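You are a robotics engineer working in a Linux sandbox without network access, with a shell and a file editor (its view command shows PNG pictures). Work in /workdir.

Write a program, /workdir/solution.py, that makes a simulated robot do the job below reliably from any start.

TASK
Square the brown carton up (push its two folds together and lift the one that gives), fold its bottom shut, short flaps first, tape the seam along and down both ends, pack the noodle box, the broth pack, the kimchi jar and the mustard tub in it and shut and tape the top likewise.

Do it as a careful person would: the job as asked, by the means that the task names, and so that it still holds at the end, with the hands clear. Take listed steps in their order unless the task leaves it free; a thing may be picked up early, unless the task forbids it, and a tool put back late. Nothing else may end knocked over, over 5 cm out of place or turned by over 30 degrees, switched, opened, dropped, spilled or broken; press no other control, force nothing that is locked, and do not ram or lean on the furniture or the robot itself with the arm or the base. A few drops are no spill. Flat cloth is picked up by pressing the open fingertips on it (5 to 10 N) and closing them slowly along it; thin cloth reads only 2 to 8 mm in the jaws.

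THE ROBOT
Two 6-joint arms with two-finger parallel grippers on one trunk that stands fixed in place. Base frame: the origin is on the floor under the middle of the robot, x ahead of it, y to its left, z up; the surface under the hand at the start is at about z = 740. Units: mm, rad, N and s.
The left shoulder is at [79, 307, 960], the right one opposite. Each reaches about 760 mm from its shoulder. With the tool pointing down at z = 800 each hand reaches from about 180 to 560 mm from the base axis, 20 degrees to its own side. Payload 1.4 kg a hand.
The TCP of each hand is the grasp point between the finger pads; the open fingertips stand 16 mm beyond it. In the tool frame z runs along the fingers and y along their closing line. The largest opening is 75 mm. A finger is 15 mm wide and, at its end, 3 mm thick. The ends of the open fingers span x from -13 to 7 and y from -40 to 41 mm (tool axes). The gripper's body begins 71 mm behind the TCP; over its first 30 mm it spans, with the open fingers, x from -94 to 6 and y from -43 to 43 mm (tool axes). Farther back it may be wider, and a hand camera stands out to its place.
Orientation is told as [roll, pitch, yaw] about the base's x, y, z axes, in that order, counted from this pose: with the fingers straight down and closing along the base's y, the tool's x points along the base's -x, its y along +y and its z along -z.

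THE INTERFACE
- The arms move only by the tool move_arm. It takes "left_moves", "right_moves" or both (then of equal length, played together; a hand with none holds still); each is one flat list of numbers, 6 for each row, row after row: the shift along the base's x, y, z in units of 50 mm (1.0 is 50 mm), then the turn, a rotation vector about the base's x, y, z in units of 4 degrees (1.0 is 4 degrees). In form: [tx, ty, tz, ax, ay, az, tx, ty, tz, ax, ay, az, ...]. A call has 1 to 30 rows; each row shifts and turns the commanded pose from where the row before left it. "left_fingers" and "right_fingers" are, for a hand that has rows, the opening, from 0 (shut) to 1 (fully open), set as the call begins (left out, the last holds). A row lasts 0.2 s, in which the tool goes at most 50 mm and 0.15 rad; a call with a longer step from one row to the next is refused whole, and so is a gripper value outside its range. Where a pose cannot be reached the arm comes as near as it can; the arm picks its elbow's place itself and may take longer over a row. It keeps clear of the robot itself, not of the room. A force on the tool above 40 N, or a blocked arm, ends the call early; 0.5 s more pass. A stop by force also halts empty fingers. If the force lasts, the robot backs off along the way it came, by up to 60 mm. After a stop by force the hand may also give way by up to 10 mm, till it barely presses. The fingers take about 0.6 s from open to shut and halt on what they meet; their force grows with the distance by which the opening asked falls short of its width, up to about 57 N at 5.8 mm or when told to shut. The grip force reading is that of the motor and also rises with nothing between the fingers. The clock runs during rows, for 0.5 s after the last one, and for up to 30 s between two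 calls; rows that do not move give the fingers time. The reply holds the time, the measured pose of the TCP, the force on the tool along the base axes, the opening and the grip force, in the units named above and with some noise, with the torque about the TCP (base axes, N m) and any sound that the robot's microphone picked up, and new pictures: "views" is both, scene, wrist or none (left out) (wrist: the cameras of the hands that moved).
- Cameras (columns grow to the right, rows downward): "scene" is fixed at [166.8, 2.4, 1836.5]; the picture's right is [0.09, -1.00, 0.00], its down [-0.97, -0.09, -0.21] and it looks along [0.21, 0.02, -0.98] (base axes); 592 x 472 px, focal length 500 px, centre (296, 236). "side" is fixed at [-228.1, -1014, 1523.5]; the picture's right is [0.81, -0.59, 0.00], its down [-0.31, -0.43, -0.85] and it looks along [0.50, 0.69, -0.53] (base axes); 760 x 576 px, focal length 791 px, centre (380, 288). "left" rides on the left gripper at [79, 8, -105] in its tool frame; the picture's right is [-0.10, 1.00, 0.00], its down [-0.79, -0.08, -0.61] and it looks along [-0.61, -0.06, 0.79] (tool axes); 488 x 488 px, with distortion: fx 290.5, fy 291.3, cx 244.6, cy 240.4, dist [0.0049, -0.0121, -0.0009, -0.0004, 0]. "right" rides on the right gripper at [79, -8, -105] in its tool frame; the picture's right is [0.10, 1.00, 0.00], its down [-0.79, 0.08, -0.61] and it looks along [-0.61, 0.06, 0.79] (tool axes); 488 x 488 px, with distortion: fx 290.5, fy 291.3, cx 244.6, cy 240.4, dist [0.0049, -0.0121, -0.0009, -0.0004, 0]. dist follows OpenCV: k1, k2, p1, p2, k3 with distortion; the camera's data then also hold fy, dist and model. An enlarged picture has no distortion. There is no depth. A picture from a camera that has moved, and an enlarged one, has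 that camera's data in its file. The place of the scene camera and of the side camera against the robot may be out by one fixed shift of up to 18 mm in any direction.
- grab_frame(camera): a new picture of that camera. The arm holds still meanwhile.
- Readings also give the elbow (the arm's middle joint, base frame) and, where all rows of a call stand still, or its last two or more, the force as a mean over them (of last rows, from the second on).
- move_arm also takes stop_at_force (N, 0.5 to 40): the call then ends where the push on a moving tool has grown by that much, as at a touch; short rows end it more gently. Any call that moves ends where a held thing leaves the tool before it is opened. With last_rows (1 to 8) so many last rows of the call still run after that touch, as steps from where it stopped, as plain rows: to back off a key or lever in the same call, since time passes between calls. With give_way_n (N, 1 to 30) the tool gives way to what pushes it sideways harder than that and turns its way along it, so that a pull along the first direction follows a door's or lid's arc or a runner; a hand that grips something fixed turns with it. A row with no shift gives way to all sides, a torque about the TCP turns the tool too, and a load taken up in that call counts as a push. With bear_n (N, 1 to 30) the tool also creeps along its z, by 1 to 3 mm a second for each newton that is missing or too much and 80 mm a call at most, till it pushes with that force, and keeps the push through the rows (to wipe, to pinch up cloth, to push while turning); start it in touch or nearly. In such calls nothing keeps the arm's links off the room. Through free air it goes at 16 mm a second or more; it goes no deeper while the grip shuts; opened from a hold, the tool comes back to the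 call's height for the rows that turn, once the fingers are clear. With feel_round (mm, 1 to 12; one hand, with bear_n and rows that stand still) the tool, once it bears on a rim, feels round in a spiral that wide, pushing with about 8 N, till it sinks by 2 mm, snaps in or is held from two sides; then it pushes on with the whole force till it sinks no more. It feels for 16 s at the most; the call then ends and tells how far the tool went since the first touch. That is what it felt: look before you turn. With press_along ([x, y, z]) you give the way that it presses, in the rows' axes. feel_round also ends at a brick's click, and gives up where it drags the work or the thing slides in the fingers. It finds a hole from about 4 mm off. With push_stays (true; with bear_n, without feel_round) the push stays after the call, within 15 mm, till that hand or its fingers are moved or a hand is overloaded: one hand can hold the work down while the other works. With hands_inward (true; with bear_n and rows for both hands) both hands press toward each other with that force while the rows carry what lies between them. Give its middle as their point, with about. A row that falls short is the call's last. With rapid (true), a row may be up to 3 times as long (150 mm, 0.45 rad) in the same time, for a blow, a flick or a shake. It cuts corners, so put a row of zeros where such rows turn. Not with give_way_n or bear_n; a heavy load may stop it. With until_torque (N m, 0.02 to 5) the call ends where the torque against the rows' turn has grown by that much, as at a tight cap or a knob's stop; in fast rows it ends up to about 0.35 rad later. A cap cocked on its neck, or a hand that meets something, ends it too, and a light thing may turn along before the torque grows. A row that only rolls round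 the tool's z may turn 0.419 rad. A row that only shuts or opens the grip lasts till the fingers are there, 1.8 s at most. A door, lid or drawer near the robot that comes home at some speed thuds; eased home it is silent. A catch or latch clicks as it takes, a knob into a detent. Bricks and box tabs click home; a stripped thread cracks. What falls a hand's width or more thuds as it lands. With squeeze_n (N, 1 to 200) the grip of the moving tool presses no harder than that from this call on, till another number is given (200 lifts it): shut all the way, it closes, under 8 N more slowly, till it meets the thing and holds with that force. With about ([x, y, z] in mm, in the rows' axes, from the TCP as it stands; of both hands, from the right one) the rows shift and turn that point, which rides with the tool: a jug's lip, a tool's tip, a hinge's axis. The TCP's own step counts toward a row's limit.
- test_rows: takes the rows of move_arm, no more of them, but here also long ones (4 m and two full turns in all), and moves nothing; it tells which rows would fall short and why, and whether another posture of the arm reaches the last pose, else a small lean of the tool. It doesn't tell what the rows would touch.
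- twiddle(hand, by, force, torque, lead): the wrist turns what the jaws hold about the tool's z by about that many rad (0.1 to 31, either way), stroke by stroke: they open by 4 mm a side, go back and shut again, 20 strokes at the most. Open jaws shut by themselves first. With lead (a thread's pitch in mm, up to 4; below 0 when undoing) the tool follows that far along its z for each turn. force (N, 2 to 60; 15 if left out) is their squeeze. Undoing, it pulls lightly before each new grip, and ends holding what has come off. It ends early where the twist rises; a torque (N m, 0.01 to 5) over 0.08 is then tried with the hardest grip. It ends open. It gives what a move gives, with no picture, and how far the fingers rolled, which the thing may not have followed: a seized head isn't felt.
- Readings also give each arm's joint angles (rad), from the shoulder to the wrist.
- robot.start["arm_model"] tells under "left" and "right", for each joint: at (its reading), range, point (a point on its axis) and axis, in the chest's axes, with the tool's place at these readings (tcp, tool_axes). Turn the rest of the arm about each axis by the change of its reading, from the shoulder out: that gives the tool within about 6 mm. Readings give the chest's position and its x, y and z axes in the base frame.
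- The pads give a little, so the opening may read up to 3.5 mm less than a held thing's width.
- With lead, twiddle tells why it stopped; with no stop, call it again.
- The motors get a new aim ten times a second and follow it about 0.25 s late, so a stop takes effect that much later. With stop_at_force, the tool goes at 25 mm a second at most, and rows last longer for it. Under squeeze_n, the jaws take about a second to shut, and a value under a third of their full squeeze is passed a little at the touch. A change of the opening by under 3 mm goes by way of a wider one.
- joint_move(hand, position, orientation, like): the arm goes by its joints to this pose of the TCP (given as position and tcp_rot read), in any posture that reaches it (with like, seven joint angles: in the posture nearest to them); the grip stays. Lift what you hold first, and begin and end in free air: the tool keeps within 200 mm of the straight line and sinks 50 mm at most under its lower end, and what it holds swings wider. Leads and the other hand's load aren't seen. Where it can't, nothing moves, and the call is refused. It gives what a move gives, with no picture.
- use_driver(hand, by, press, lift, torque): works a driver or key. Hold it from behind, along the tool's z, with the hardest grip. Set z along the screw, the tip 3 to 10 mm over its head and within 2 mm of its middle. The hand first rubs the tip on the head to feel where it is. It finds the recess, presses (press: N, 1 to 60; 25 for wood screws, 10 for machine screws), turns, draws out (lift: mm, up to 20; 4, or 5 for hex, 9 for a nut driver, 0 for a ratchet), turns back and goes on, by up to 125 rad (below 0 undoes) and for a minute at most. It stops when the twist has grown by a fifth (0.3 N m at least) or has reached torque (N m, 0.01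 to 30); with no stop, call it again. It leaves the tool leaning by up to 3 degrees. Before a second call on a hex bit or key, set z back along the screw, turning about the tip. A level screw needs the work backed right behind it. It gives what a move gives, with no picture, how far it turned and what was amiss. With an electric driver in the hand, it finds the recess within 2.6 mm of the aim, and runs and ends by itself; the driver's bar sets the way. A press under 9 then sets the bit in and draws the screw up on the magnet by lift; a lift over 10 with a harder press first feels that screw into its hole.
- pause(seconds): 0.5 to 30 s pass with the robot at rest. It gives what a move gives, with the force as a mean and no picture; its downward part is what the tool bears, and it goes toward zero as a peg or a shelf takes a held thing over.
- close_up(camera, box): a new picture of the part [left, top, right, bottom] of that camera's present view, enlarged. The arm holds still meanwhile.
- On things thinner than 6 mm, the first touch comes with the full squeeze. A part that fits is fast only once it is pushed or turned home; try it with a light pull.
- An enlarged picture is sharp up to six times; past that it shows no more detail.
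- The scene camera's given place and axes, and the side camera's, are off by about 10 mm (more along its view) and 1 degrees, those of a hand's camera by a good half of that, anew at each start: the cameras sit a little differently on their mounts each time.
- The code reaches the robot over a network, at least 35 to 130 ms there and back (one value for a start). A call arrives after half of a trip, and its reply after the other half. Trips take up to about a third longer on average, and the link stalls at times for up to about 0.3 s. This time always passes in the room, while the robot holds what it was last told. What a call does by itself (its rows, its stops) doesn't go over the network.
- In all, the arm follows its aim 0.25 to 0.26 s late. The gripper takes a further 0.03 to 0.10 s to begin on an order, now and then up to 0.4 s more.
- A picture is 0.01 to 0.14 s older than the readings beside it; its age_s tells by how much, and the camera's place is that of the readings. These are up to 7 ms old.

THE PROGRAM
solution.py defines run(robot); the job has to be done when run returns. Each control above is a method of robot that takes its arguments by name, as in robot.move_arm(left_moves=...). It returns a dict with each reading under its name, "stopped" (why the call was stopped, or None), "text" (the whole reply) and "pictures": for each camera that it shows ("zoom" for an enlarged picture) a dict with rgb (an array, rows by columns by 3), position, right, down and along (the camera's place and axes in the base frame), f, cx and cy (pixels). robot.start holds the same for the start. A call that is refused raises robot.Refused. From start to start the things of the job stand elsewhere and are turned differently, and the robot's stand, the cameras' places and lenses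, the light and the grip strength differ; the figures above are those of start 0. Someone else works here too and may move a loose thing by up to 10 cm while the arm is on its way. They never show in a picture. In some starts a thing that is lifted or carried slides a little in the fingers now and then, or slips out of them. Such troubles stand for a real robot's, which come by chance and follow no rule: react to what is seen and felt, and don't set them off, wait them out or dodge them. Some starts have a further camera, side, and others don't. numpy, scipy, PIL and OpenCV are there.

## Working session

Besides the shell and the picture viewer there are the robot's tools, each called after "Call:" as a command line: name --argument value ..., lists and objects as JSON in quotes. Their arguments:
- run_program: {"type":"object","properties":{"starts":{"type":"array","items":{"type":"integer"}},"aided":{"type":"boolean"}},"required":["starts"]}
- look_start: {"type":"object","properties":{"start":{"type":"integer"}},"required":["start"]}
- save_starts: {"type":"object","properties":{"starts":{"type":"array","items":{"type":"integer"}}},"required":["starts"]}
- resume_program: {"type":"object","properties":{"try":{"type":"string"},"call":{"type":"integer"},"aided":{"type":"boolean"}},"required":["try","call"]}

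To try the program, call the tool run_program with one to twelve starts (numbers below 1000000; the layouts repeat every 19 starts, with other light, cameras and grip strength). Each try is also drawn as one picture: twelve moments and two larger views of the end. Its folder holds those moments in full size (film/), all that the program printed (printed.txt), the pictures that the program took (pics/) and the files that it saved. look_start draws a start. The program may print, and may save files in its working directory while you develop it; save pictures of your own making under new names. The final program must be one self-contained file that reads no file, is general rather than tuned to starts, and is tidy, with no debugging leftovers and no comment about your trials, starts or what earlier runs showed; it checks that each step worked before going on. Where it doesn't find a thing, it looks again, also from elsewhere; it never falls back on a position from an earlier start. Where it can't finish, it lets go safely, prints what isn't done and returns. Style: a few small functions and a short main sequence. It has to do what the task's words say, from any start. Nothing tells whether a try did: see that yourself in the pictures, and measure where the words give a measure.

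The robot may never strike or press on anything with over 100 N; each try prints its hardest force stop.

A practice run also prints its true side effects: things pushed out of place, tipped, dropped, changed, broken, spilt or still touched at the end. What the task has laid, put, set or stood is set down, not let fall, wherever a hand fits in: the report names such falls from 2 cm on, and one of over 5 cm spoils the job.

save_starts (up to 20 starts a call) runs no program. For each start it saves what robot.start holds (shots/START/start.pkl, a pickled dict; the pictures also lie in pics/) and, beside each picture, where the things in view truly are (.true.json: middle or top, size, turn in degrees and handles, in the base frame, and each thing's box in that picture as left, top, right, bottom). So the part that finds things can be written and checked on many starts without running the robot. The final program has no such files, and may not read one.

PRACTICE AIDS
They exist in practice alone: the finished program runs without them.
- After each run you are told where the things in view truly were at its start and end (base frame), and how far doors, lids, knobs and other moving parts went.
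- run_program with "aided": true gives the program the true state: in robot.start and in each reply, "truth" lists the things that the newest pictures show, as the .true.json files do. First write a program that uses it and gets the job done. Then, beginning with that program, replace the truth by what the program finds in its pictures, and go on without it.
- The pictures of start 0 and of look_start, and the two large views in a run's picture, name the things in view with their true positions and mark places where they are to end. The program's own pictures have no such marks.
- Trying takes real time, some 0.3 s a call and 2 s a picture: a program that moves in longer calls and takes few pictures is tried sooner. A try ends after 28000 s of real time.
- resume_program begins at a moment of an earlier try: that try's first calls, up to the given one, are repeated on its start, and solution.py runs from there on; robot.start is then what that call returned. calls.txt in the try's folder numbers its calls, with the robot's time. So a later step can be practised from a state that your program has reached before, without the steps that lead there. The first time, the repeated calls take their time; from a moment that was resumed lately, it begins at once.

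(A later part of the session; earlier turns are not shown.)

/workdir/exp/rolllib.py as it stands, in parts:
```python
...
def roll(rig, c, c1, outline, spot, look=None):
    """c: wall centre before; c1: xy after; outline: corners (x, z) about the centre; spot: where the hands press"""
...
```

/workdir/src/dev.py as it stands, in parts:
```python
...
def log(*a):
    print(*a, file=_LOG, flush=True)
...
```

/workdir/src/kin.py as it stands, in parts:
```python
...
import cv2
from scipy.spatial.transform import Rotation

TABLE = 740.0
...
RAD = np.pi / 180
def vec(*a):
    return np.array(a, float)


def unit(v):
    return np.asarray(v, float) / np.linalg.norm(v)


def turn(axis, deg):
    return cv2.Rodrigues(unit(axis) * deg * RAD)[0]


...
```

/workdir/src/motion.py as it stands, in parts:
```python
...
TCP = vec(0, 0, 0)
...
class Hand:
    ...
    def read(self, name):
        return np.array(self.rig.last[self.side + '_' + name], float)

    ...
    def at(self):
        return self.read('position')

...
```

Call:
run_program --starts '[0,8,12,17]' --aided true

```text
start 0: the program ran to its end; ended at 40 s after 21 calls; force stops 0; side effects: none; picture: runs/061_start0/film.png
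truly, at the start (base frame, mm): noodle box middle [392.0, 62.0, 757.0], turned -1.0 degrees; brown carton inside top [400.0, -180.0, 818.0], turned -107.0 degrees; broth pack middle [307.0, -72.0, 772.0], turned 24.0 degrees; kimchi jar middle [460.0, -22.0, 770.0], turned -100.0 degrees; mustard tub middle [569.0, -18.0, 760.0], turned 170.0 degrees; brown carton back bottom flap middle [314.0, -310.0, 751.0], turned to 0.0 degrees (shut 90.0, open 0.0); brown carton back wall middle [403.0, -338.0, 751.0], turned to 178.0 degrees (shut 90.0, open 0.0); tie ring middle [358.0, 385.0, 746.0], turned -45.0 degrees; brown carton right bottom flap middle [307.0, -345.0, 744.0], turned to -0.0 degrees (shut 90.0, open 0.0); brown carton right wall middle [393.0, -372.0, 744.0], turned to 2.0 degrees (shut 90.0, open 0.0); brown carton front bottom flap middle [358.0, -167.0, 742.0], turned to 0.0 degrees (shut 90.0, open 0.0); brown carton back top flap middle [493.0, -366.0, 751.0], turned to 0.0 degrees (shut 90.0, open 0.0); brown carton left bottom flap middle [372.0, -135.0, 748.0], turned to 0.0 degrees (shut 90.0, open 0.0); brown carton left wall middle [458.0, -162.0, 748.0], turned to 2.0 degrees (shut 90.0, open 0.0); brown carton right top flap middle [479.0, -398.0, 744.0], turned to -0.0 degrees (shut 90.0, open 0.0); brown carton front top flap middle [537.0, -223.0, 742.0], turned to 0.0 degrees (shut 90.0, open 0.0)
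truly, at the end (base frame, mm): brown carton middle [448.0, -195.0, 742.0], turned -107.0 degrees; noodle box middle [392.0, 62.0, 757.0], turned -1.0 degrees; brown carton inside top [400.0, -180.0, 818.0], turned -107.0 degrees; broth pack middle [307.0, -72.0, 772.0], turned 24.0 degrees; kimchi jar middle [460.0, -22.0, 770.0], turned -100.0 degrees; mustard tub middle [569.0, -18.0, 760.0], turned 170.0 degrees; brown carton left top flap middle [544.0, -188.0, 748.0], turned to 0.0 degrees (shut 90.0, open 0.0); brown carton left wall middle [458.0, -162.0, 748.0], turned to 2.0 degrees (shut 90.0, open 0.0); brown carton front top flap middle [537.0, -223.0, 742.0], turned to 0.0 degrees (shut 90.0, open 0.0); brown carton left bottom flap middle [372.0, -135.0, 748.0], turned to 0.0 degrees (shut 90.0, open 0.0); brown carton front bottom flap middle [358.0, -167.0, 742.0], turned to 0.0 degrees (shut 90.0, open 0.0); splash pan middle [375.0, 210.0, 749.0], turned -78.0 degrees; carton leaflet middle [739.0, -273.0, 873.0], turned -92.0 degrees; brown carton right bottom flap middle [307.0, -345.0, 744.0], turned to -0.0 degrees (shut 90.0, open 0.0); cup washer foot middle [535.0, 335.0, 759.0], turned -90.0 degrees; brown carton back bottom flap middle [314.0, -310.0, 751.0], turned to 0.0 degrees (shut 90.0, open 0.0)
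truly, parts that move: brown carton back bottom flap turns from 90 (shut) to 0 (open) degrees: 0 at the start, 0 to 0 on the way, 0 at the end; brown carton back wall turns from 90 (shut) to 0 (open) degrees: 178 at the start, 178 to 178 on the way, 178 at the end; brown carton right bottom flap turns from 90 (shut) to 0 (open) degrees: -0 at the start, -0 to -0 on the way, -0 at the end; brown carton right wall turns from 90 (shut) to 0 (open) degrees: 2 at the start, 2 to 2 on the way, 2 at the end; brown carton front bottom flap turns from 90 (shut) to 0 (open) degrees: 0 at the start, 0 to 0 on the way, 0 at the end; brown carton back top flap turns from 90 (shut) to 0 (open) degrees: 0 at the start, 0 to 0 on the way, 0 at the end; brown carton left bottom flap turns from 90 (shut) to 0 (open) degrees: 0 at the start, 0 to 0 on the way, 0 at the end; brown carton left wall turns from 90 (shut) to 0 (open) degrees: 2 at the start, 2 to 2 on the way, 2 at the end

start 8: the program ran to its end; ended at 41 s after 21 calls; force stops 0; side effects: none; picture: runs/061_start8/film.png
truly, at the start (base frame, mm): brown carton middle [305.0, -16.0, 742.0], turned -78.0 degrees; noodle box middle [541.0, 230.0, 757.0], turned -3.0 degrees; brown carton inside top [256.0, -26.0, 818.0], turned -78.0 degrees; broth pack middle [497.0, 374.0, 772.0], turned 140.0 degrees; kimchi jar middle [381.0, 232.0, 770.0], turned -80.0 degrees; mustard tub middle [249.0, 254.0, 760.0], turned 129.0 degrees; brown carton left wall middle [297.0, 19.0, 748.0], turned to 2.0 degrees (shut 90.0, open 0.0); brown carton left bottom flap middle [209.0, 0.0, 748.0], turned to 0.0 degrees (shut 90.0, open 0.0); brown carton front bottom flap middle [213.0, -35.0, 742.0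], turned to 0.0 degrees (shut 90.0, open 0.0); brown carton left top flap middle [385.0, 38.0, 748.0], turned to 0.0 degrees (shut 90.0, open 0.0); brown carton front top flap middle [396.0, 4.0, 742.0], turned to 0.0 degrees (shut 90.0, open 0.0); brown carton back wall middle [336.0, -162.0, 751.0], turned to 178.0 degrees (shut 90.0, open 0.0); brown carton back bottom flap middle [245.0, -182.0, 751.0], turned to 0.0 degrees (shut 90.0, open 0.0); brown carton right wall middle [344.0, -197.0, 744.0], turned to 2.0 degrees (shut 90.0, open 0.0); brown carton back top flap middle [428.0, -142.0, 751.0], turned to 0.0 degrees (shut 90.0, open 0.0); splash pan middle [325.0, 410.0, 749.0], turned -78.0 degrees
truly, at the end (base frame, mm): brown carton middle [305.0, -16.0, 742.0], turned -78.0 degrees; noodle box middle [541.0, 230.0, 757.0], turned -3.0 degrees; brown carton inside top [256.0, -26.0, 818.0], turned -78.0 degrees; broth pack middle [497.0, 374.0, 772.0], turned 140.0 degrees; kimchi jar middle [381.0, 232.0, 770.0], turned -80.0 degrees; mustard tub middle [249.0, 254.0, 760.0], turned 129.0 degrees; splash pan middle [325.0, 410.0, 749.0], turned -78.0 degrees; brown carton left wall middle [297.0, 19.0, 748.0], turned to 2.0 degrees (shut 90.0, open 0.0); brown carton left bottom flap middle [209.0, 0.0, 748.0], turned to 0.0 degrees (shut 90.0, open 0.0); brown carton left top flap middle [385.0, 38.0, 748.0], turned to 0.0 degrees (shut 90.0, open 0.0); brown carton front bottom flap middle [213.0, -35.0, 742.0], turned to 0.0 degrees (shut 90.0, open 0.0); brown carton front top flap middle [396.0, 4.0, 742.0], turned to 0.0 degrees (shut 90.0, open 0.0); pickled radish pot middle [205.0, -745.0, 763.0], turned -90.0 degrees; kimchi pot middle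 [115.0, -745.0, 763.0], turned -90.0 degrees; tie ring middle [308.0, 585.0, 746.0], turned -45.0 degrees; bean sprout pot middle [295.0, -745.0, 763.0], turned -90.0 degrees
truly, parts that move: brown carton left wall turns from 90 (shut) to 0 (open) degrees: 2 at the start, 2 to 2 on the way, 2 at the end; brown carton left bottom flap turns from 90 (shut) to 0 (open) degrees: 0 at the start, 0 to 0 on the way, 0 at the end; brown carton front bottom flap turns from 90 (shut) to 0 (open) degrees: 0 at the start, 0 to 0 on the way, 0 at the end; brown carton left top flap turns from 90 (shut) to 0 (open) degrees: 0 at the start, 0 to 0 on the way, 0 at the end; brown carton front top flap turns from 90 (shut) to 0 (open) degrees: 0 at the start, 0 to 0 on the way, 0 at the end; brown carton back wall turns from 90 (shut) to 0 (open) degrees: 178 at the start, 178 to 178 on the way, 178 at the end; brown carton back bottom flap turns from 90 (shut) to 0 (open) degrees: 0 at the start, 0 to 0 on the way, 0 at the end; brown carton right wall turns from 90 (shut) to 0 (open) degrees: 2 at the start, 2 to 2 on the way, 2 at the end

start 12: the program ran to its end; ended at 41 s after 21 calls; force stops 0; side effects: none; picture: runs/061_start12/film.png
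truly, at the start (base frame, mm): brown carton middle [523.0, -176.0, 742.0], turned -90.0 degrees; noodle box middle [423.0, 11.0, 757.0], turned -6.0 degrees; brown carton inside top [473.0, -177.0, 818.0], turned -90.0 degrees; broth pack middle [664.0, 64.0, 772.0], turned -131.0 degrees; kimchi jar middle [407.0, 102.0, 770.0], turned -3.0 degrees; mustard tub middle [571.0, 69.0, 760.0], turned -36.0 degrees; brown carton left bottom flap middle [433.0, -142.0, 748.0], turned to 0.0 degrees (shut 90.0, open 0.0); brown carton front bottom flap middle [429.0, -177.0, 742.0], turned to 0.0 degrees (shut 90.0, open 0.0); tie ring middle [408.0, 435.0, 746.0], turned -45.0 degrees; brown carton back bottom flap middle [430.0, -327.0, 751.0], turned to 0.0 degrees (shut 90.0, open 0.0); brown carton left wall middle [523.0, -141.0, 748.0], turned to 2.0 degrees (shut 90.0, open 0.0); splash pan middle [425.0, 260.0, 749.0], turned -78.0 degrees; brown carton back wall middle [524.0, -326.0, 751.0], turned to 178.0 degrees (shut 90.0, open 0.0); brown carton left top flap middle [613.0, -141.0, 748.0], turned to 0.0 degrees (shut 90.0, open 0.0); brown carton front top flap middle [617.0, -176.0, 742.0], turned to 0.0 degrees (shut 90.0, open 0.0); brown carton back top flap middle [618.0, -326.0, 751.0], turned to 0.0 degrees (shut 90.0, open 0.0)
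truly, at the end (base frame, mm): brown carton middle [523.0, -176.0, 742.0], turned -90.0 degrees; noodle box middle [423.0, 11.0, 757.0], turned -6.0 degrees; brown carton inside top [473.0, -177.0, 818.0], turned -90.0 degrees; broth pack middle [664.0, 64.0, 772.0], turned -131.0 degrees; kimchi jar middle [407.0, 102.0, 770.0], turned -3.0 degrees; mustard tub middle [571.0, 69.0, 760.0], turned -36.0 degrees; brown carton left wall middle [523.0, -141.0, 748.0], turned to 2.0 degrees (shut 90.0, open 0.0); brown carton left top flap middle [613.0, -141.0, 748.0], turned to 0.0 degrees (shut 90.0, open 0.0); splash pan middle [425.0, 260.0, 749.0], turned -78.0 degrees; brown carton left bottom flap middle [433.0, -142.0, 748.0], turned to 0.0 degrees (shut 90.0, open 0.0); brown carton front top flap middle [617.0, -176.0, 742.0], turned to 0.0 degrees (shut 90.0, open 0.0); brown carton front bottom flap middle [429.0, -177.0, 742.0], turned to 0.0 degrees (shut 90.0, open 0.0); cup washer foot middle [585.0, 385.0, 759.0], turned -90.0 degrees; carton leaflet middle [765.0, -200.0, 873.0], turned -89.0 degrees; cup washer leaflet middle [795.0, 365.0, 873.0], turned -90.0 degrees; tie ring middle [408.0, 435.0, 746.0], turned -45.0 degrees
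truly, parts that move: brown carton left bottom flap turns from 90 (shut) to 0 (open) degrees: 0 at the start, 0 to 0 on the way, 0 at the end; brown carton front bottom flap turns from 90 (shut) to 0 (open) degrees: 0 at the start, 0 to 0 on the way, 0 at the end; brown carton back bottom flap turns from 90 (shut) to 0 (open) degrees: 0 at the start, 0 to 0 on the way, 0 at the end; brown carton left wall turns from 90 (shut) to 0 (open) degrees: 2 at the start, 2 to 2 on the way, 2 at the end; brown carton back wall turns from 90 (shut) to 0 (open) degrees: 178 at the start, 178 to 178 on the way, 178 at the end; brown carton left top flap turns from 90 (shut) to 0 (open) degrees: 0 at the start, 0 to 0 on the way, 0 at the end; brown carton front top flap turns from 90 (shut) to 0 (open) degrees: 0 at the start, 0 to 0 on the way, 0 at the end; brown carton back top flap turns from 90 (shut) to 0 (open) degrees: 0 at the start, 0 to 0 on the way, 0 at the end

start 17: the program ran to its end; ended at 41 s after 21 calls; force stops 0; side effects: none; picture: runs/061_start17/film.png
truly, at the start (base frame, mm): brown carton middle [261.0, -154.0, 742.0], turned -74.0 degrees; noodle box middle [337.0, 89.0, 757.0], turned 82.0 degrees; brown carton inside top [213.0, -168.0, 818.0], turned -74.0 degrees; broth pack middle [252.0, 158.0, 772.0], turned -115.0 degrees; kimchi jar middle [449.0, 85.0, 770.0], turned -114.0 degrees; mustard tub middle [420.0, 224.0, 760.0], turned 29.0 degrees; brown carton back wall middle [302.0, -298.0, 751.0], turned to 178.0 degrees (shut 90.0, open 0.0); brown carton back top flap middle [392.0, -272.0, 751.0], turned to 0.0 degrees (shut 90.0, open 0.0); brown carton front top flap middle [351.0, -128.0, 742.0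], turned to 0.0 degrees (shut 90.0, open 0.0); brown carton left wall middle [251.0, -120.0, 748.0], turned to 2.0 degrees (shut 90.0, open 0.0); brown carton left top flap middle [337.0, -96.0, 748.0], turned to 0.0 degrees (shut 90.0, open 0.0); brown carton back bottom flap middle [212.0, -324.0, 751.0], turned to 0.0 degrees (shut 90.0, open 0.0); brown carton front bottom flap middle [171.0, -180.0, 742.0], turned to 0.0 degrees (shut 90.0, open 0.0); brown carton left bottom flap middle [165.0, -145.0, 748.0], turned to 0.0 degrees (shut 90.0, open 0.0); red tape gun middle [366.0, -462.0, 769.0], turned -1.0 degrees; splash pan middle [275.0, 310.0, 749.0], turned -78.0 degrees
truly, at the end (base frame, mm): brown carton middle [261.0, -154.0, 742.0], turned -74.0 degrees; noodle box middle [337.0, 89.0, 757.0], turned 82.0 degrees; brown carton inside top [213.0, -168.0, 818.0], turned -74.0 degrees; broth pack middle [252.0, 158.0, 772.0], turned -115.0 degrees; kimchi jar middle [449.0, 85.0, 770.0], turned -114.0 degrees; mustard tub middle [420.0, 224.0, 760.0], turned 29.0 degrees; splash pan middle [275.0, 310.0, 749.0], turned -78.0 degrees; cup washer foot middle [435.0, 435.0, 759.0], turned -90.0 degrees; cup washer leaflet middle [645.0, 415.0, 873.0], turned -90.0 degrees; brown carton back bottom flap middle [212.0, -324.0, 751.0], turned to 0.0 degrees (shut 90.0, open 0.0); red tape gun middle [366.0, -462.0, 769.0], turned -1.0 degrees; brown carton left top flap middle [337.0, -96.0, 748.0], turned to 0.0 degrees (shut 90.0, open 0.0); brown carton back wall middle [302.0, -298.0, 751.0], turned to 178.0 degrees (shut 90.0, open 0.0); brown carton front top flap middle [351.0, -128.0, 742.0], turned to 0.0 degrees (shut 90.0, open 0.0); carton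 leaflet middle [635.0, -113.0, 873.0], turned -89.0 degrees; brown carton left wall middle [251.0, -120.0, 748.0], turned to 2.0 degrees (shut 90.0, open 0.0)
truly, parts that move: brown carton back wall turns from 90 (shut) to 0 (open) degrees: 178 at the start, 178 to 178 on the way, 178 at the end; brown carton back top flap turns from 90 (shut) to 0 (open) degrees: 0 at the start, 0 to 0 on the way, 0 at the end; brown carton front top flap turns from 90 (shut) to 0 (open) degrees: 0 at the start, 0 to 0 on the way, 0 at the end; brown carton left wall turns from 90 (shut) to 0 (open) degrees: 2 at the start, 2 to 2 on the way, 2 at the end; brown carton left top flap turns from 90 (shut) to 0 (open) degrees: 0 at the start, 0 to 0 on the way, 0 at the end; brown carton back bottom flap turns from 90 (shut) to 0 (open) degrees: 0 at the start, 0 to 0 on the way, 0 at the end; brown carton front bottom flap turns from 90 (shut) to 0 (open) degrees: 0 at the start, 0 to 0 on the way, 0 at the end; brown carton left bottom flap turns from 90 (shut) to 0 (open) degrees: 0 at the start, 0 to 0 on the way, 0 at the end
```

```bash
cd /workdir; ls runs | tail -4; cat runs/06[1-4]*/log.txt
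```

```text
061_start0
061_start12
061_start17
061_start8
[np.float64(0.5354449419279004), np.float64(0.19027929978832026)]
True
[np.float64(0.5305437213705724), np.float64(0.5562272274650348)]
True
[np.float64(0.5426391447447747), np.float64(0.015424458006001451)]
True
[np.float64(0.47242430373329114), np.float64(0.13940324950355443)]
True
```

```bash
cd /workdir && cat > tools/showdata.py <<'E'
import pickle,sys,cv2,numpy as np
rows=[]
for d in sys.argv[1:]:
    D=pickle.load(open(d+'/data.pkl','rb')); row=[]
    for k in ('scene','tips','gunfar','gun','noodle box','broth pack','kimchi jar'):
        im=np.zeros((270,270,3),'u1')
        if k in D:
            p=list(D[k]['pictures'].values())[0]['rgb'][...,::-1]; s=270/max(p.shape); q=cv2.resize(p,None,fx=s,fy=s,interpolation=cv2.INTER_AREA); im[:q.shape[0],:q.shape[1]]=q
            if d==sys.argv[1]: print(k,p.shape)
        row.append(im)
    rows.append(np.hstack(row))
cv2.imwrite('view/a.png',np.vstack(rows))
E
python3 tools/showdata.py runs/061*
```

```text
scene (472, 592, 3)
tips (472, 592, 3)
gunfar (488, 488, 3)
gun (488, 488, 3)
noodle box (488, 488, 3)
broth pack (488, 488, 3)
kimchi jar (488, 488, 3)
```

View /workdir/view/a.png

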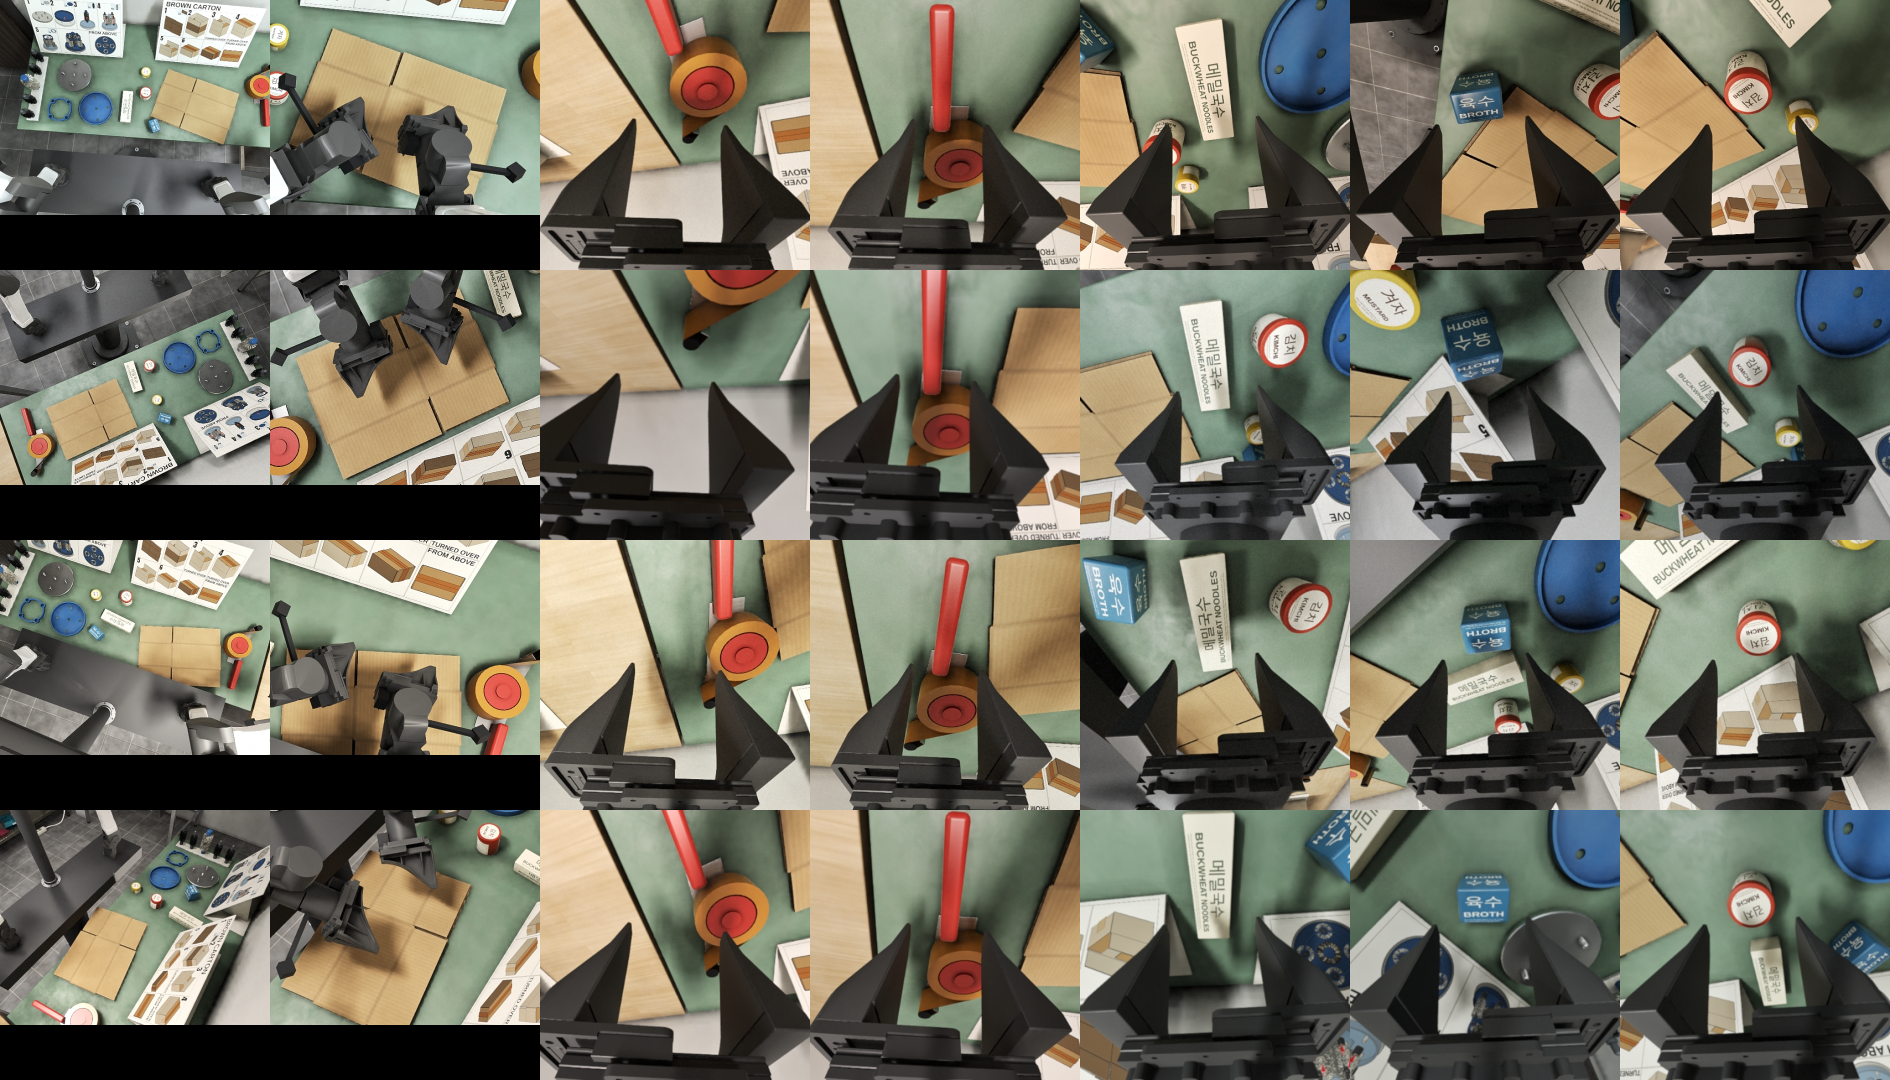

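```bash
cd /workdir && cat > /tmp/t.py <<'E'
import pickle,glob,numpy as np,cv2
np.set_printoptions(precision=2,suppress=True,linewidth=200)
def lc(rgb):
    L=np.log(cv2.GaussianBlur(rgb,(0,0),0.8).astype(np.float32)+8); return L[...,0]-L[...,1],L[...,2]-L[...,1],L.mean(-1)
ims=[]
for n in range(19):
    s=pickle.load(open(f'shots/{n}/start.pkl','rb')); row=[]
    for cam in ('scene','left','right'):
        rgb=s['pictures'][cam]['rgb']; u,v,l=lc(rgb)
        t=(u<-0.08)&(v<-0.03)&(v>-0.5)&(l>3.8); c=(u>0.1)&(u<0.5)&(v<-0.25)&(l>4.2); w=(np.abs(u)<.12)&(np.abs(v)<.15)&(l>5.25)
        row+=[np.median(u[t]),np.median(v[t]),np.median(u[c]),np.median(v[c]),np.median(u[w]),np.median(v[w])] if w.any() and c.any() else [0]*6
        if cam=='scene' and n<6:
            H=np.histogram2d(v.ravel(),u.ravel(),bins=300,range=[[-1.5,1],[-1.25,1.25]])[0]
            im=cv2.applyColorMap(np.clip(np.log1p(H)*45,0,255).astype('u1'),cv2.COLORMAP_INFERNO)
            for k in range(-4,5): cv2.line(im,(150+30*k,0),(150+30*k,4 if k else 300),(90,90,90)); cv2.line(im,(0,180+30*k),(4 if k else 300,180+30*k),(90,90,90))
            ims.append(im)
    print(n,np.array(row[:6]),np.array(row[6:12]),np.array(row[12:]))
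cv2.imwrite('view/a.png',np.vstack([np.hstack(ims[:3]),np.hstack(ims[3:])]))
E
python3 /tmp/t.py 2>/dev/null
```

```text
0 [-0.19 -0.15  0.21 -0.37 -0.02 -0.01] [-0.1  -0.22  0.22 -0.96  0.07 -0.08] [-0.11 -0.2   0.18 -0.34  0.04 -0.06]
1 [-0.13 -0.29  0.19 -0.42  0.03 -0.11] [-0.15 -0.21  0.24 -0.36  0.02 -0.05] [-0.18 -0.2   0.18 -0.39 -0.02 -0.03]
2 [-0.14 -0.16  0.21 -0.32  0.01 -0.01] [-0.12 -0.19  0.19 -0.88  0.04 -0.05] [-0.11 -0.2   0.17 -0.31  0.05 -0.04]
3 [-0.09 -0.25  0.2  -0.37  0.04 -0.06] [-0.09 -0.2   0.36 -0.27  0.04 -0.05] [-0.12 -0.21  0.12 -0.31  0.   -0.03]
4 [-0.18 -0.16  0.21 -0.36 -0.   -0.02] [0 0 0 0 0 0] [-0.18 -0.17  0.14 -0.33 -0.   -0.02]
5 [-0.18 -0.15  0.22 -0.34  0.01 -0.02] [-0.24 -0.14  0.16 -0.36 -0.04 -0.02] [-0.23 -0.1   0.16 -0.32 -0.05  0.02]
6 [-0.13 -0.18  0.16 -0.35  0.02 -0.04] [-0.19 -0.17  0.18 -0.39 -0.02 -0.03] [-0.15 -0.19  0.15 -0.35  0.01 -0.03]
7 [-0.24 -0.09  0.16 -0.31 -0.04  0.  ] [-0.21 -0.11  0.17 -0.26  0.   -0.02] [-0.24 -0.08  0.15 -0.29 -0.04  0.01]
8 [-0.14 -0.19  0.21 -0.36  0.03 -0.05] [-0.18 -0.17  0.19 -0.37  0.   -0.04] [-0.13 -0.19  0.24 -0.38  0.05 -0.04]
9 [-0.2  -0.16  0.19 -0.35 -0.01 -0.01] [-0.17 -0.18  0.22 -0.39  0.   -0.04] [-0.18 -0.23  0.16 -0.38  0.02 -0.06]
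10 [-0.18 -0.13  0.22 -0.32  0.01 -0.01] [-0.19 -0.11  0.22 -0.32  0.01 -0.  ] [-0.19 -0.09  0.16 -0.28 -0.01  0.  ]
11 [-0.22 -0.15  0.17 -0.37 -0.05 -0.02] [-0.15 -0.17  0.21 -0.33  0.03 -0.04] [-0.16 -0.18  0.16 -0.33  0.01 -0.03]
12 [-0.16 -0.14  0.16 -0.32  0.01 -0.03] [-0.17 -0.12  0.2  -0.28  0.   -0.01] [-0.12 -0.14  0.18 -0.32  0.04 -0.04]
13 [-0.21 -0.14  0.16 -0.33 -0.01 -0.02] [-0.22 -0.07  0.14 -0.3  -0.04  0.02] [-0.21 -0.11  0.15 -0.34 -0.03 -0.01]
14 [-0.16 -0.22  0.23 -0.41  0.   -0.04] [-0.16 -0.21  0.23 -0.38 -0.   -0.05] [-0.13 -0.21  0.17 -0.39  0.01 -0.05]
15 [-0.17 -0.18  0.18 -0.34  0.01 -0.03] [-0.16 -0.19  0.13 -0.76  0.02 -0.05] [-0.13 -0.18  0.24 -0.38  0.04 -0.04]
16 [-0.19 -0.15  0.16 -0.3  -0.01 -0.01] [-0.18 -0.16  0.17 -1.04  0.   -0.03] [-0.2  -0.14  0.14 -0.3  -0.02  0.  ]
17 [-0.15 -0.2   0.22 -0.37  0.01 -0.04] [-0.14 -0.18  0.2  -0.38  0.01 -0.03] [-0.13 -0.19  0.17 -0.36  0.02 -0.05]
18 [-0.14 -0.17  0.23 -0.35  0.02 -0.04] [-0.21 -0.16  0.19 -0.36 -0.02 -0.02] [-0.15 -0.18  0.2  -0.36  0.03 -0.04]
```

View /workdir/view/a.png

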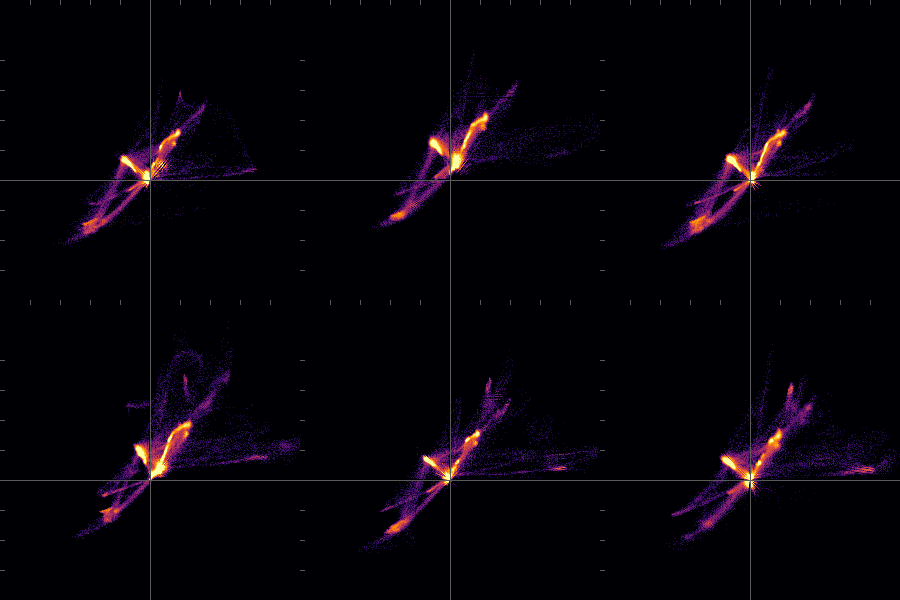

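```bash
cd /workdir && cat > src/vision.py <<'E'


# ---------------------------------------------------------------- seeing

class Frame:
    """Where something stands: a point under its middle and the azimuth of its length."""

    def __init__(self, x, y, azimuth=0.0, z=TABLE):
        self.origin, self.azimuth = vec(x, y, z), azimuth
        self.axes = turn(Z, azimuth)
        self.along, self.across = self.axes[:, 0], self.axes[:, 1]

    def at(self, a=0, b=0, z=0):
        return self.origin + self.axes @ vec(a, b, z)

    def local(self, P):
        return (P - self.origin) @ self.axes

    def moved(self, a=0, b=0, z=0, by=0):
        x, y, z = self.at(a, b, z)
        return Frame(x, y, self.azimuth + by, z)

    def facing(self, azimuth, period=180):
        """The same, counted the way round that is nearest to an azimuth."""
        return self.moved(by=period * round((azimuth - self.azimuth) / period))


def block(length, width, height, at=(0, 0, 0)):
    return np.array([(a * length / 2, b * width / 2, c * height) for a in (-1, 1) for b in (-1, 1) for c in (0, 1)]) + at


def drum(width, height, at=(0, 0, 0)):
    angles = np.arange(24) * np.pi / 12
    return np.array([(width / 2 * np.cos(a), width / 2 * np.sin(a), z) for a in angles for z in (0, height)]) + at


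class Shape:
    """How a thing looks: convex parts, a colour and its share, and the turn after which it looks the same."""

    def __init__(self, parts, colour, share, period):
        self.parts, self.colour, self.share, self.period = parts, colour, share, period
        self.size = np.ptp(np.vstack(parts), axis=0)


class View:
    """A picture with its camera, sorted by colour."""

    def __init__(self, picture, shift=TCP):
        self.origin = picture['position'] + shift
        self.axes = np.column_stack([picture[k] for k in ('right', 'down', 'along')])
        self.lens = np.array([[picture['f'], 0, picture['cx']], [0, picture.get('fy', picture['f']), picture['cy']], Z])
        rgb = picture['rgb']
        if picture.get('dist') is not None:
            rgb = cv2.undistort(rgb, self.lens, np.array(picture['dist'], float))
        r, g, b = np.log(cv2.GaussianBlur(rgb.astype(np.float32), (0, 0), 0.7) + 8).transpose(2, 0, 1)
        green, warm, light = g - (r + b) / 2, (r - b) / 2, (r + g + b) / 3
        grey = (abs(green) < 0.05) & (abs(warm) < 0.13)
        if grey.mean() > 0.01:
            warm = warm - np.median(warm[grey])
        table = (green > 0.095) & (abs(warm + 0.02) < 0.13)
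        light = light - (np.median(light[table]) if table.mean() > 0.01 else np.percentile(light, 70))
        dark = (light < -0.35) & ~table & (abs(warm) < 0.13) & (green > -0.1)
        masks = {'table': table, 'dark': dark, 'thing': ~table & ~dark,
                 'brown': (warm > 0.13) & (warm < 0.5) & (green > -0.03) & (green < 0.16),
                 'pale': (light > -0.1) & ~table & (abs(warm - 0.03) < 0.12) & (green > -0.05),
                 'blue': warm < -0.18, 'red': (green < -0.12) & (warm > 0.15), 'yellow': (green > 0.17) & (warm > 0.22)}
        self.masks = {name: mask.astype(np.float32) for name, mask in masks.items()}

    def project(self, P):
        seen = (P - self.origin) @ self.axes @ self.lens.T
        return seen[..., :2] / np.maximum(seen[..., 2:], 1)

    def sample(self, mask, pixels):
        return cv2.remap(self.masks[mask], pixels.astype(np.float32), None, cv2.INTER_LINEAR)

    def outline(self, parts):
        """Points along the outlines of convex parts, and the way out at each in the picture."""
        points, normals = [], []
        for part in parts:
            pixels = self.project(part)
            hull = cv2.convexHull(pixels.astype(np.float32), returnPoints=False).ravel()
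            for i, j in zip(hull, np.roll(hull, -1)):
                step = pixels[j] - pixels[i]
                count = int(np.clip(np.linalg.norm(step) / 3, 1, 60))
                points += [part[i] + (part[j] - part[i]) * (k + 0.5) / count for k in range(count)]
                normals += [unit((step[1], -step[0]))] * count
        return np.array(points), np.array(normals)

    def edges(self, pixels, normals, reach, inside, outside):
        """How far out from each pixel the inside gives way to the outside, and whether it does."""
        steps = np.arange(-reach - 4, reach + 4.1, 0.5)
        lines = pixels[:, None] + steps[:, None] * normals[:, None]
        inner, outer = (uniform_filter1d(self.sample(mask, lines), 5) for mask in (inside, outside))
        score = inner[:, :-12] * outer[:, 12:] * (1 - 0.25 * abs(steps[6:-6]) / reach)
        best = steps[6:-6][score.argmax(1)]
        weight = score ** 4 * (abs(steps[6:-6] - best[:, None]) < 4) + 1e-9
        return weight @ steps[6:-6] / weight.sum(1), score.max(1) > 0.5

    def fit(self, parts, origin, axes, spread, reach=20, inside='thing', outside='table'):
        """Shift and turn a model till its outline lies on edges; spread: how far (mm, degrees) it may be off.
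        Gives its origin, its axes and the share of its outline that was found."""
        def posed(points, x):
            return origin + x[:3] + (points - origin) @ Rotation.from_rotvec(x[3:] * RAD).as_matrix().T

        parts, x = [origin + part @ axes.T for part in parts], np.zeros(6)
        pixel = np.linalg.norm(origin - self.origin) / self.lens[0, 0]
        for share in (1, 1, 0.6, 0.4, 0.25, 0.15, 0.1):
            points, normals = self.outline([posed(part, x) for part in parts])
            pixels = self.project(points)
            width = max(3.0, round(share * reach / pixel))
            gaps, found = self.edges(pixels, normals, width, inside, outside)
            points = origin + (points - origin - x[:3]) @ Rotation.from_rotvec(x[3:] * RAD).as_matrix()
            slopes = np.column_stack([((self.project(posed(points, x + d)) - pixels) * normals).sum(1) for d in np.eye(6)])
            step, prior = np.zeros(6), np.diag(30 / np.square(spread))
            for _ in range(4):
                weights = found / (1 + np.square((gaps - slopes @ step) / (0.4 * width)))
                step = np.linalg.solve(slopes.T * weights @ slopes + prior, slopes.T @ (weights * gaps) - prior @ x)
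            x = x + step
        support = np.mean(found & (abs(gaps - slopes @ step) < max(1.5, 2.5 / pixel)))
        return origin + x[:3], Rotation.from_rotvec(x[3:] * RAD).as_matrix() @ axes, support

    def guesses(self, shape, near, radius, count=3):
        """The likeliest places of a shape within a radius, from a map of the picture at its height."""
        cell, inside = max(3.0, shape.size[:2].min() / 25), 'brown' if shape.colour == 'brown' else 'thing'
        extent = int(abs(np.vstack(shape.parts)[:, :2]).max() * 1.42 / cell) + 5
        span = np.arange(-int(radius / cell) - extent, int(radius / cell) + extent + 1) * cell
        grid = np.stack(np.broadcast_arrays(near[0] + span, near[1] + span[:, None], near[2] + 0.7 * shape.size[2]), -1)
        maps = {name: self.sample(name, self.project(grid)) for name in (shape.colour, inside, 'table')}
        azimuths, scores = np.arange(0, shape.period, 10), []
        for azimuth in azimuths:
            body = np.zeros((2 * extent + 1,) * 2, np.float32)
            for part in shape.parts:
                corners = np.round((part @ turn(Z, azimuth).T)[:, :2] / cell + extent).astype(np.int32)
                cv2.fillConvexPoly(body, cv2.convexHull(corners), 1)
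            rim = cv2.dilate(body, np.ones((9, 9))) - cv2.dilate(body, np.ones((3, 3)))
            colour, filled, free = (cv2.filter2D(maps[name], -1, kernel / kernel.sum())
                                    for name, kernel in ((shape.colour, body), (inside, body), ('table', rim)))
            scores.append(np.minimum(colour / shape.share, 1) * filled ** 2 * (0.2 + free))
        best = np.max(scores, 0) * (np.hypot(span, span[:, None]) <= radius)
        for _ in range(count):
            i, j = np.unravel_index(best.argmax(), best.shape)
            if best[i, j] < 0.15:
                return
            yield Frame(*grid[i, j, :2], azimuths[np.argmax([s[i, j] for s in scores])], near[2]), best[i, j]
            cv2.circle(best, (int(j), int(i)), extent // 2, 0, -1)

    def find(self, shape, near, radius, tilt=0.01):
        """Where a shape stands, or None."""
        found, inside = [], 'brown' if shape.colour == 'brown' else 'thing'
        for guess, score in self.guesses(shape, near, radius):
            spread = vec(30, 30, 0.01 + 2 * tilt, tilt, tilt, 15)
            origin, axes, support = self.fit(shape.parts, guess.origin, guess.axes, spread, 12 + shape.size[2] / 8, inside)
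            found.append((support * score, support, origin, axes))
        if found:
            _, support, origin, axes = max(found, key=lambda f: f[0])
            self.debug = (_, support, origin, axes)
            if support > 0.3:
                return Frame(*origin[:2], np.arctan2(axes[1, 0], axes[0, 0]) / RAD, near[2])


GROCERIES = {'noodle box': Shape([block(150, 48, 34)], 'pale', 0.6, 180),
             'kimchi jar': Shape([drum(54, 60)], 'red', 0.15, 1),
             'broth pack': Shape([block(56, 40, 64)], 'blue', 0.5, 180),
             'mustard tub': Shape([drum(46, 40)], 'yellow', 0.15, 1)}
GUN = Shape([block(129, 24, 30, (7.5, 0, 14)), drum(108, 50, (130, 26, 4))], 'red', 0.3, 360)
FLAT = Shape([block(373, 262, 9)], 'brown', 0.8, 180)
E
sed -i 's/^from scipy.spatial.transform import Rotation/from scipy.ndimage import uniform_filter1d\nfrom scipy.spatial.transform import Rotation/' src/kin.py
cat > tools/vlib.py <<'E'
import pickle,glob,sys,time,json
exec(open('/workdir/src/kin.py').read()+open('/workdir/src/motion.py').read()+open('/workdir/src/vision.py').read())
np.set_printoptions(precision=1,suppress=True,linewidth=200)
def draw(im,v,parts,origin,axes,col=(255,0,255),k=1):
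    P,_=v.outline([origin+p@axes.T for p in parts])
    for u in v.project(P): cv2.circle(im,(int((u[0]+.5)*k),int((u[1]+.5)*k)),1,col,-1)
def classes(v):
    im=np.zeros(v.masks['table'].shape+(3,),'u1')+90
    for k,c in (('table',(0,130,0)),('dark',(0,0,0)),('brown',(40,110,170)),('pale',(255,255,255)),('blue',(255,80,0)),('red',(0,0,255)),('yellow',(0,255,255))): im[v.masks[k]>.5]=c
    return im
def truthframe(T,name):
    if name=='flat':
        b=T['back wall']; ax=-unit(b['axis']); side=np.cross(Z,ax); c=vec(*b['pivot'])+185*side
        return Frame(c[0],c[1],np.degrees(np.arctan2(side[1],side[0])))
    if name=='gun': g=T['red tape gun']; return Frame(*g['handles'][0][:2],g['yaw'])
    return Frame(*T[name]['centre'][:2],T[name]['yaw'])
def diff(f,t,period):
    if f is None: return 'NONE'
    return '(%3.0f,%3.0f,%3.0f)'%(*(f.origin-t.origin)[:2],f.facing(t.azimuth,period).azimuth-t.azimuth)
SH=dict(GROCERIES,flat=FLAT,gun=GUN)
E
cat > tools/v1.py <<'E'
exec(open('/workdir/tools/vlib.py').read())
ims=[]
for d in sys.argv[1:]:
    D=pickle.load(open(d+'/data.pkl','rb')); T=D['truth']
    pic=D['scene']['pictures']['scene']; v=View(pic); im=classes(v); t0=time.time(); s=[]
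    for name,sh in SH.items():
        v.debug=None
        f=v.find(sh,vec(430,50 if name in GROCERIES else -250,740),450)
        try: s.append('%s%s %.2f/%.2f'%(name[:4],diff(f,truthframe(T,name),sh.period),*v.debug[:2]))
        except Exception as e: s.append(name[:4]+' ?')
        if f: draw(im,v,sh.parts,f.origin,f.axes)
    print(d[-8:],' '.join(s),'%.1fs'%(time.time()-t0)); row=[cv2.resize(im,(470,375),interpolation=cv2.INTER_AREA)]; s=[]
    for name in list(GROCERIES)+['gun']:
        im=np.zeros((488,488,3),'u1')
        if name in D:
            v=View(list(D[name]['pictures'].values())[0]); im=classes(v); t=truthframe(T,name); v.debug=(0,0)
            f=v.find(SH[name],t.origin,120)
            s.append('%s%s %.2f/%.2f'%(name[:4],diff(f,t,SH[name].period),*v.debug[:2]))
            if f: draw(im,v,SH[name].parts,f.origin,f.axes)
        if name!='mustard tub': row.append(cv2.resize(im,(375,375),interpolation=cv2.INTER_AREA)[:,15:360])
    print('   wrist',' '.join(s)); ims.append(np.hstack(row))
cv2.imwrite('view/a.png',np.vstack(ims[:4]))
E
python3 tools/v1.py runs/061*
```

```text
1_start0 nood(  5,  2,  1) 1.19/1.00 kimc(  9,  1,  0) 0.99/0.96 brot(  7, -2,  3) 0.84/0.83 must(  9,  4, -0) 1.16/1.00 flat(  9, -1,  2) 0.85/0.94 gun( 19, -1,  2) 0.30/0.45 1.5s
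   wrist nood(  3, -6,  2) 1.03/0.99 kimc(  1,-14,  0) 0.62/0.78 brot( -4,-11,  4) 0.25/0.50 must(  6,-14, -0) 0.78/0.82 gun( 17, -4,  3) 0.33/0.48
_start12 nood( -3,-18, -0) 1.02/1.00 kimc( -2,-20, -0) 1.16/1.00 brot( -8,-19,  1) 1.17/1.00 must( -4,-18, -0) 1.04/1.00 flat( -5,-18,  0) 0.26/0.51 gun( -2, -6,  1) 0.69/0.77 1.5s
   wrist nood( 12,-12,  0) 0.91/0.92 kimc(  3,-12, -0) 0.69/0.63 brot( 29,-17,-52) 0.36/0.46 must( 30,-17,  0) 0.95/0.99 gun(  5,-14,  0) 0.29/0.46
_start17 nood(-19, 12,  0) 1.14/1.00 kimc(-21, 13,  0) 1.07/1.00 brot(-19, 11, -2) 1.10/1.00 must(-21, 12, -0) 1.07/1.00 flat(-22, 24,  0) 0.29/0.53 gun(-20, 26,  0) 0.78/0.81 1.5s
   wrist nood( -5,  4,  2) 0.73/0.82 kimc( -3,  5,  0) 1.03/0.93 brot(  2,  1,  2) 0.72/0.67 must( -4, -1, -0) 1.06/0.92 gun( 30, -3, -4) 0.28/0.47
1_start8 nood( -3, -5, -1) 0.55/0.77 kimc( -1, -1, -0) 0.94/1.00 brot( -2,-10, -8) 0.70/0.83 must(  2,  0,  0) 0.72/0.84 flat( -5, 14,  0) 0.28/0.46 gun( -5, 13,  1) 0.08/0.44 1.4s
   wrist nood( -3, -4, -4) 1.01/0.98 kimc( -4, -5, -0) 0.95/0.84 brot( -2, -5, -5) 0.99/0.98 must( -4, -5,  0) 1.00/0.83 gun( 26,  4, -0) 0.31/0.47
```

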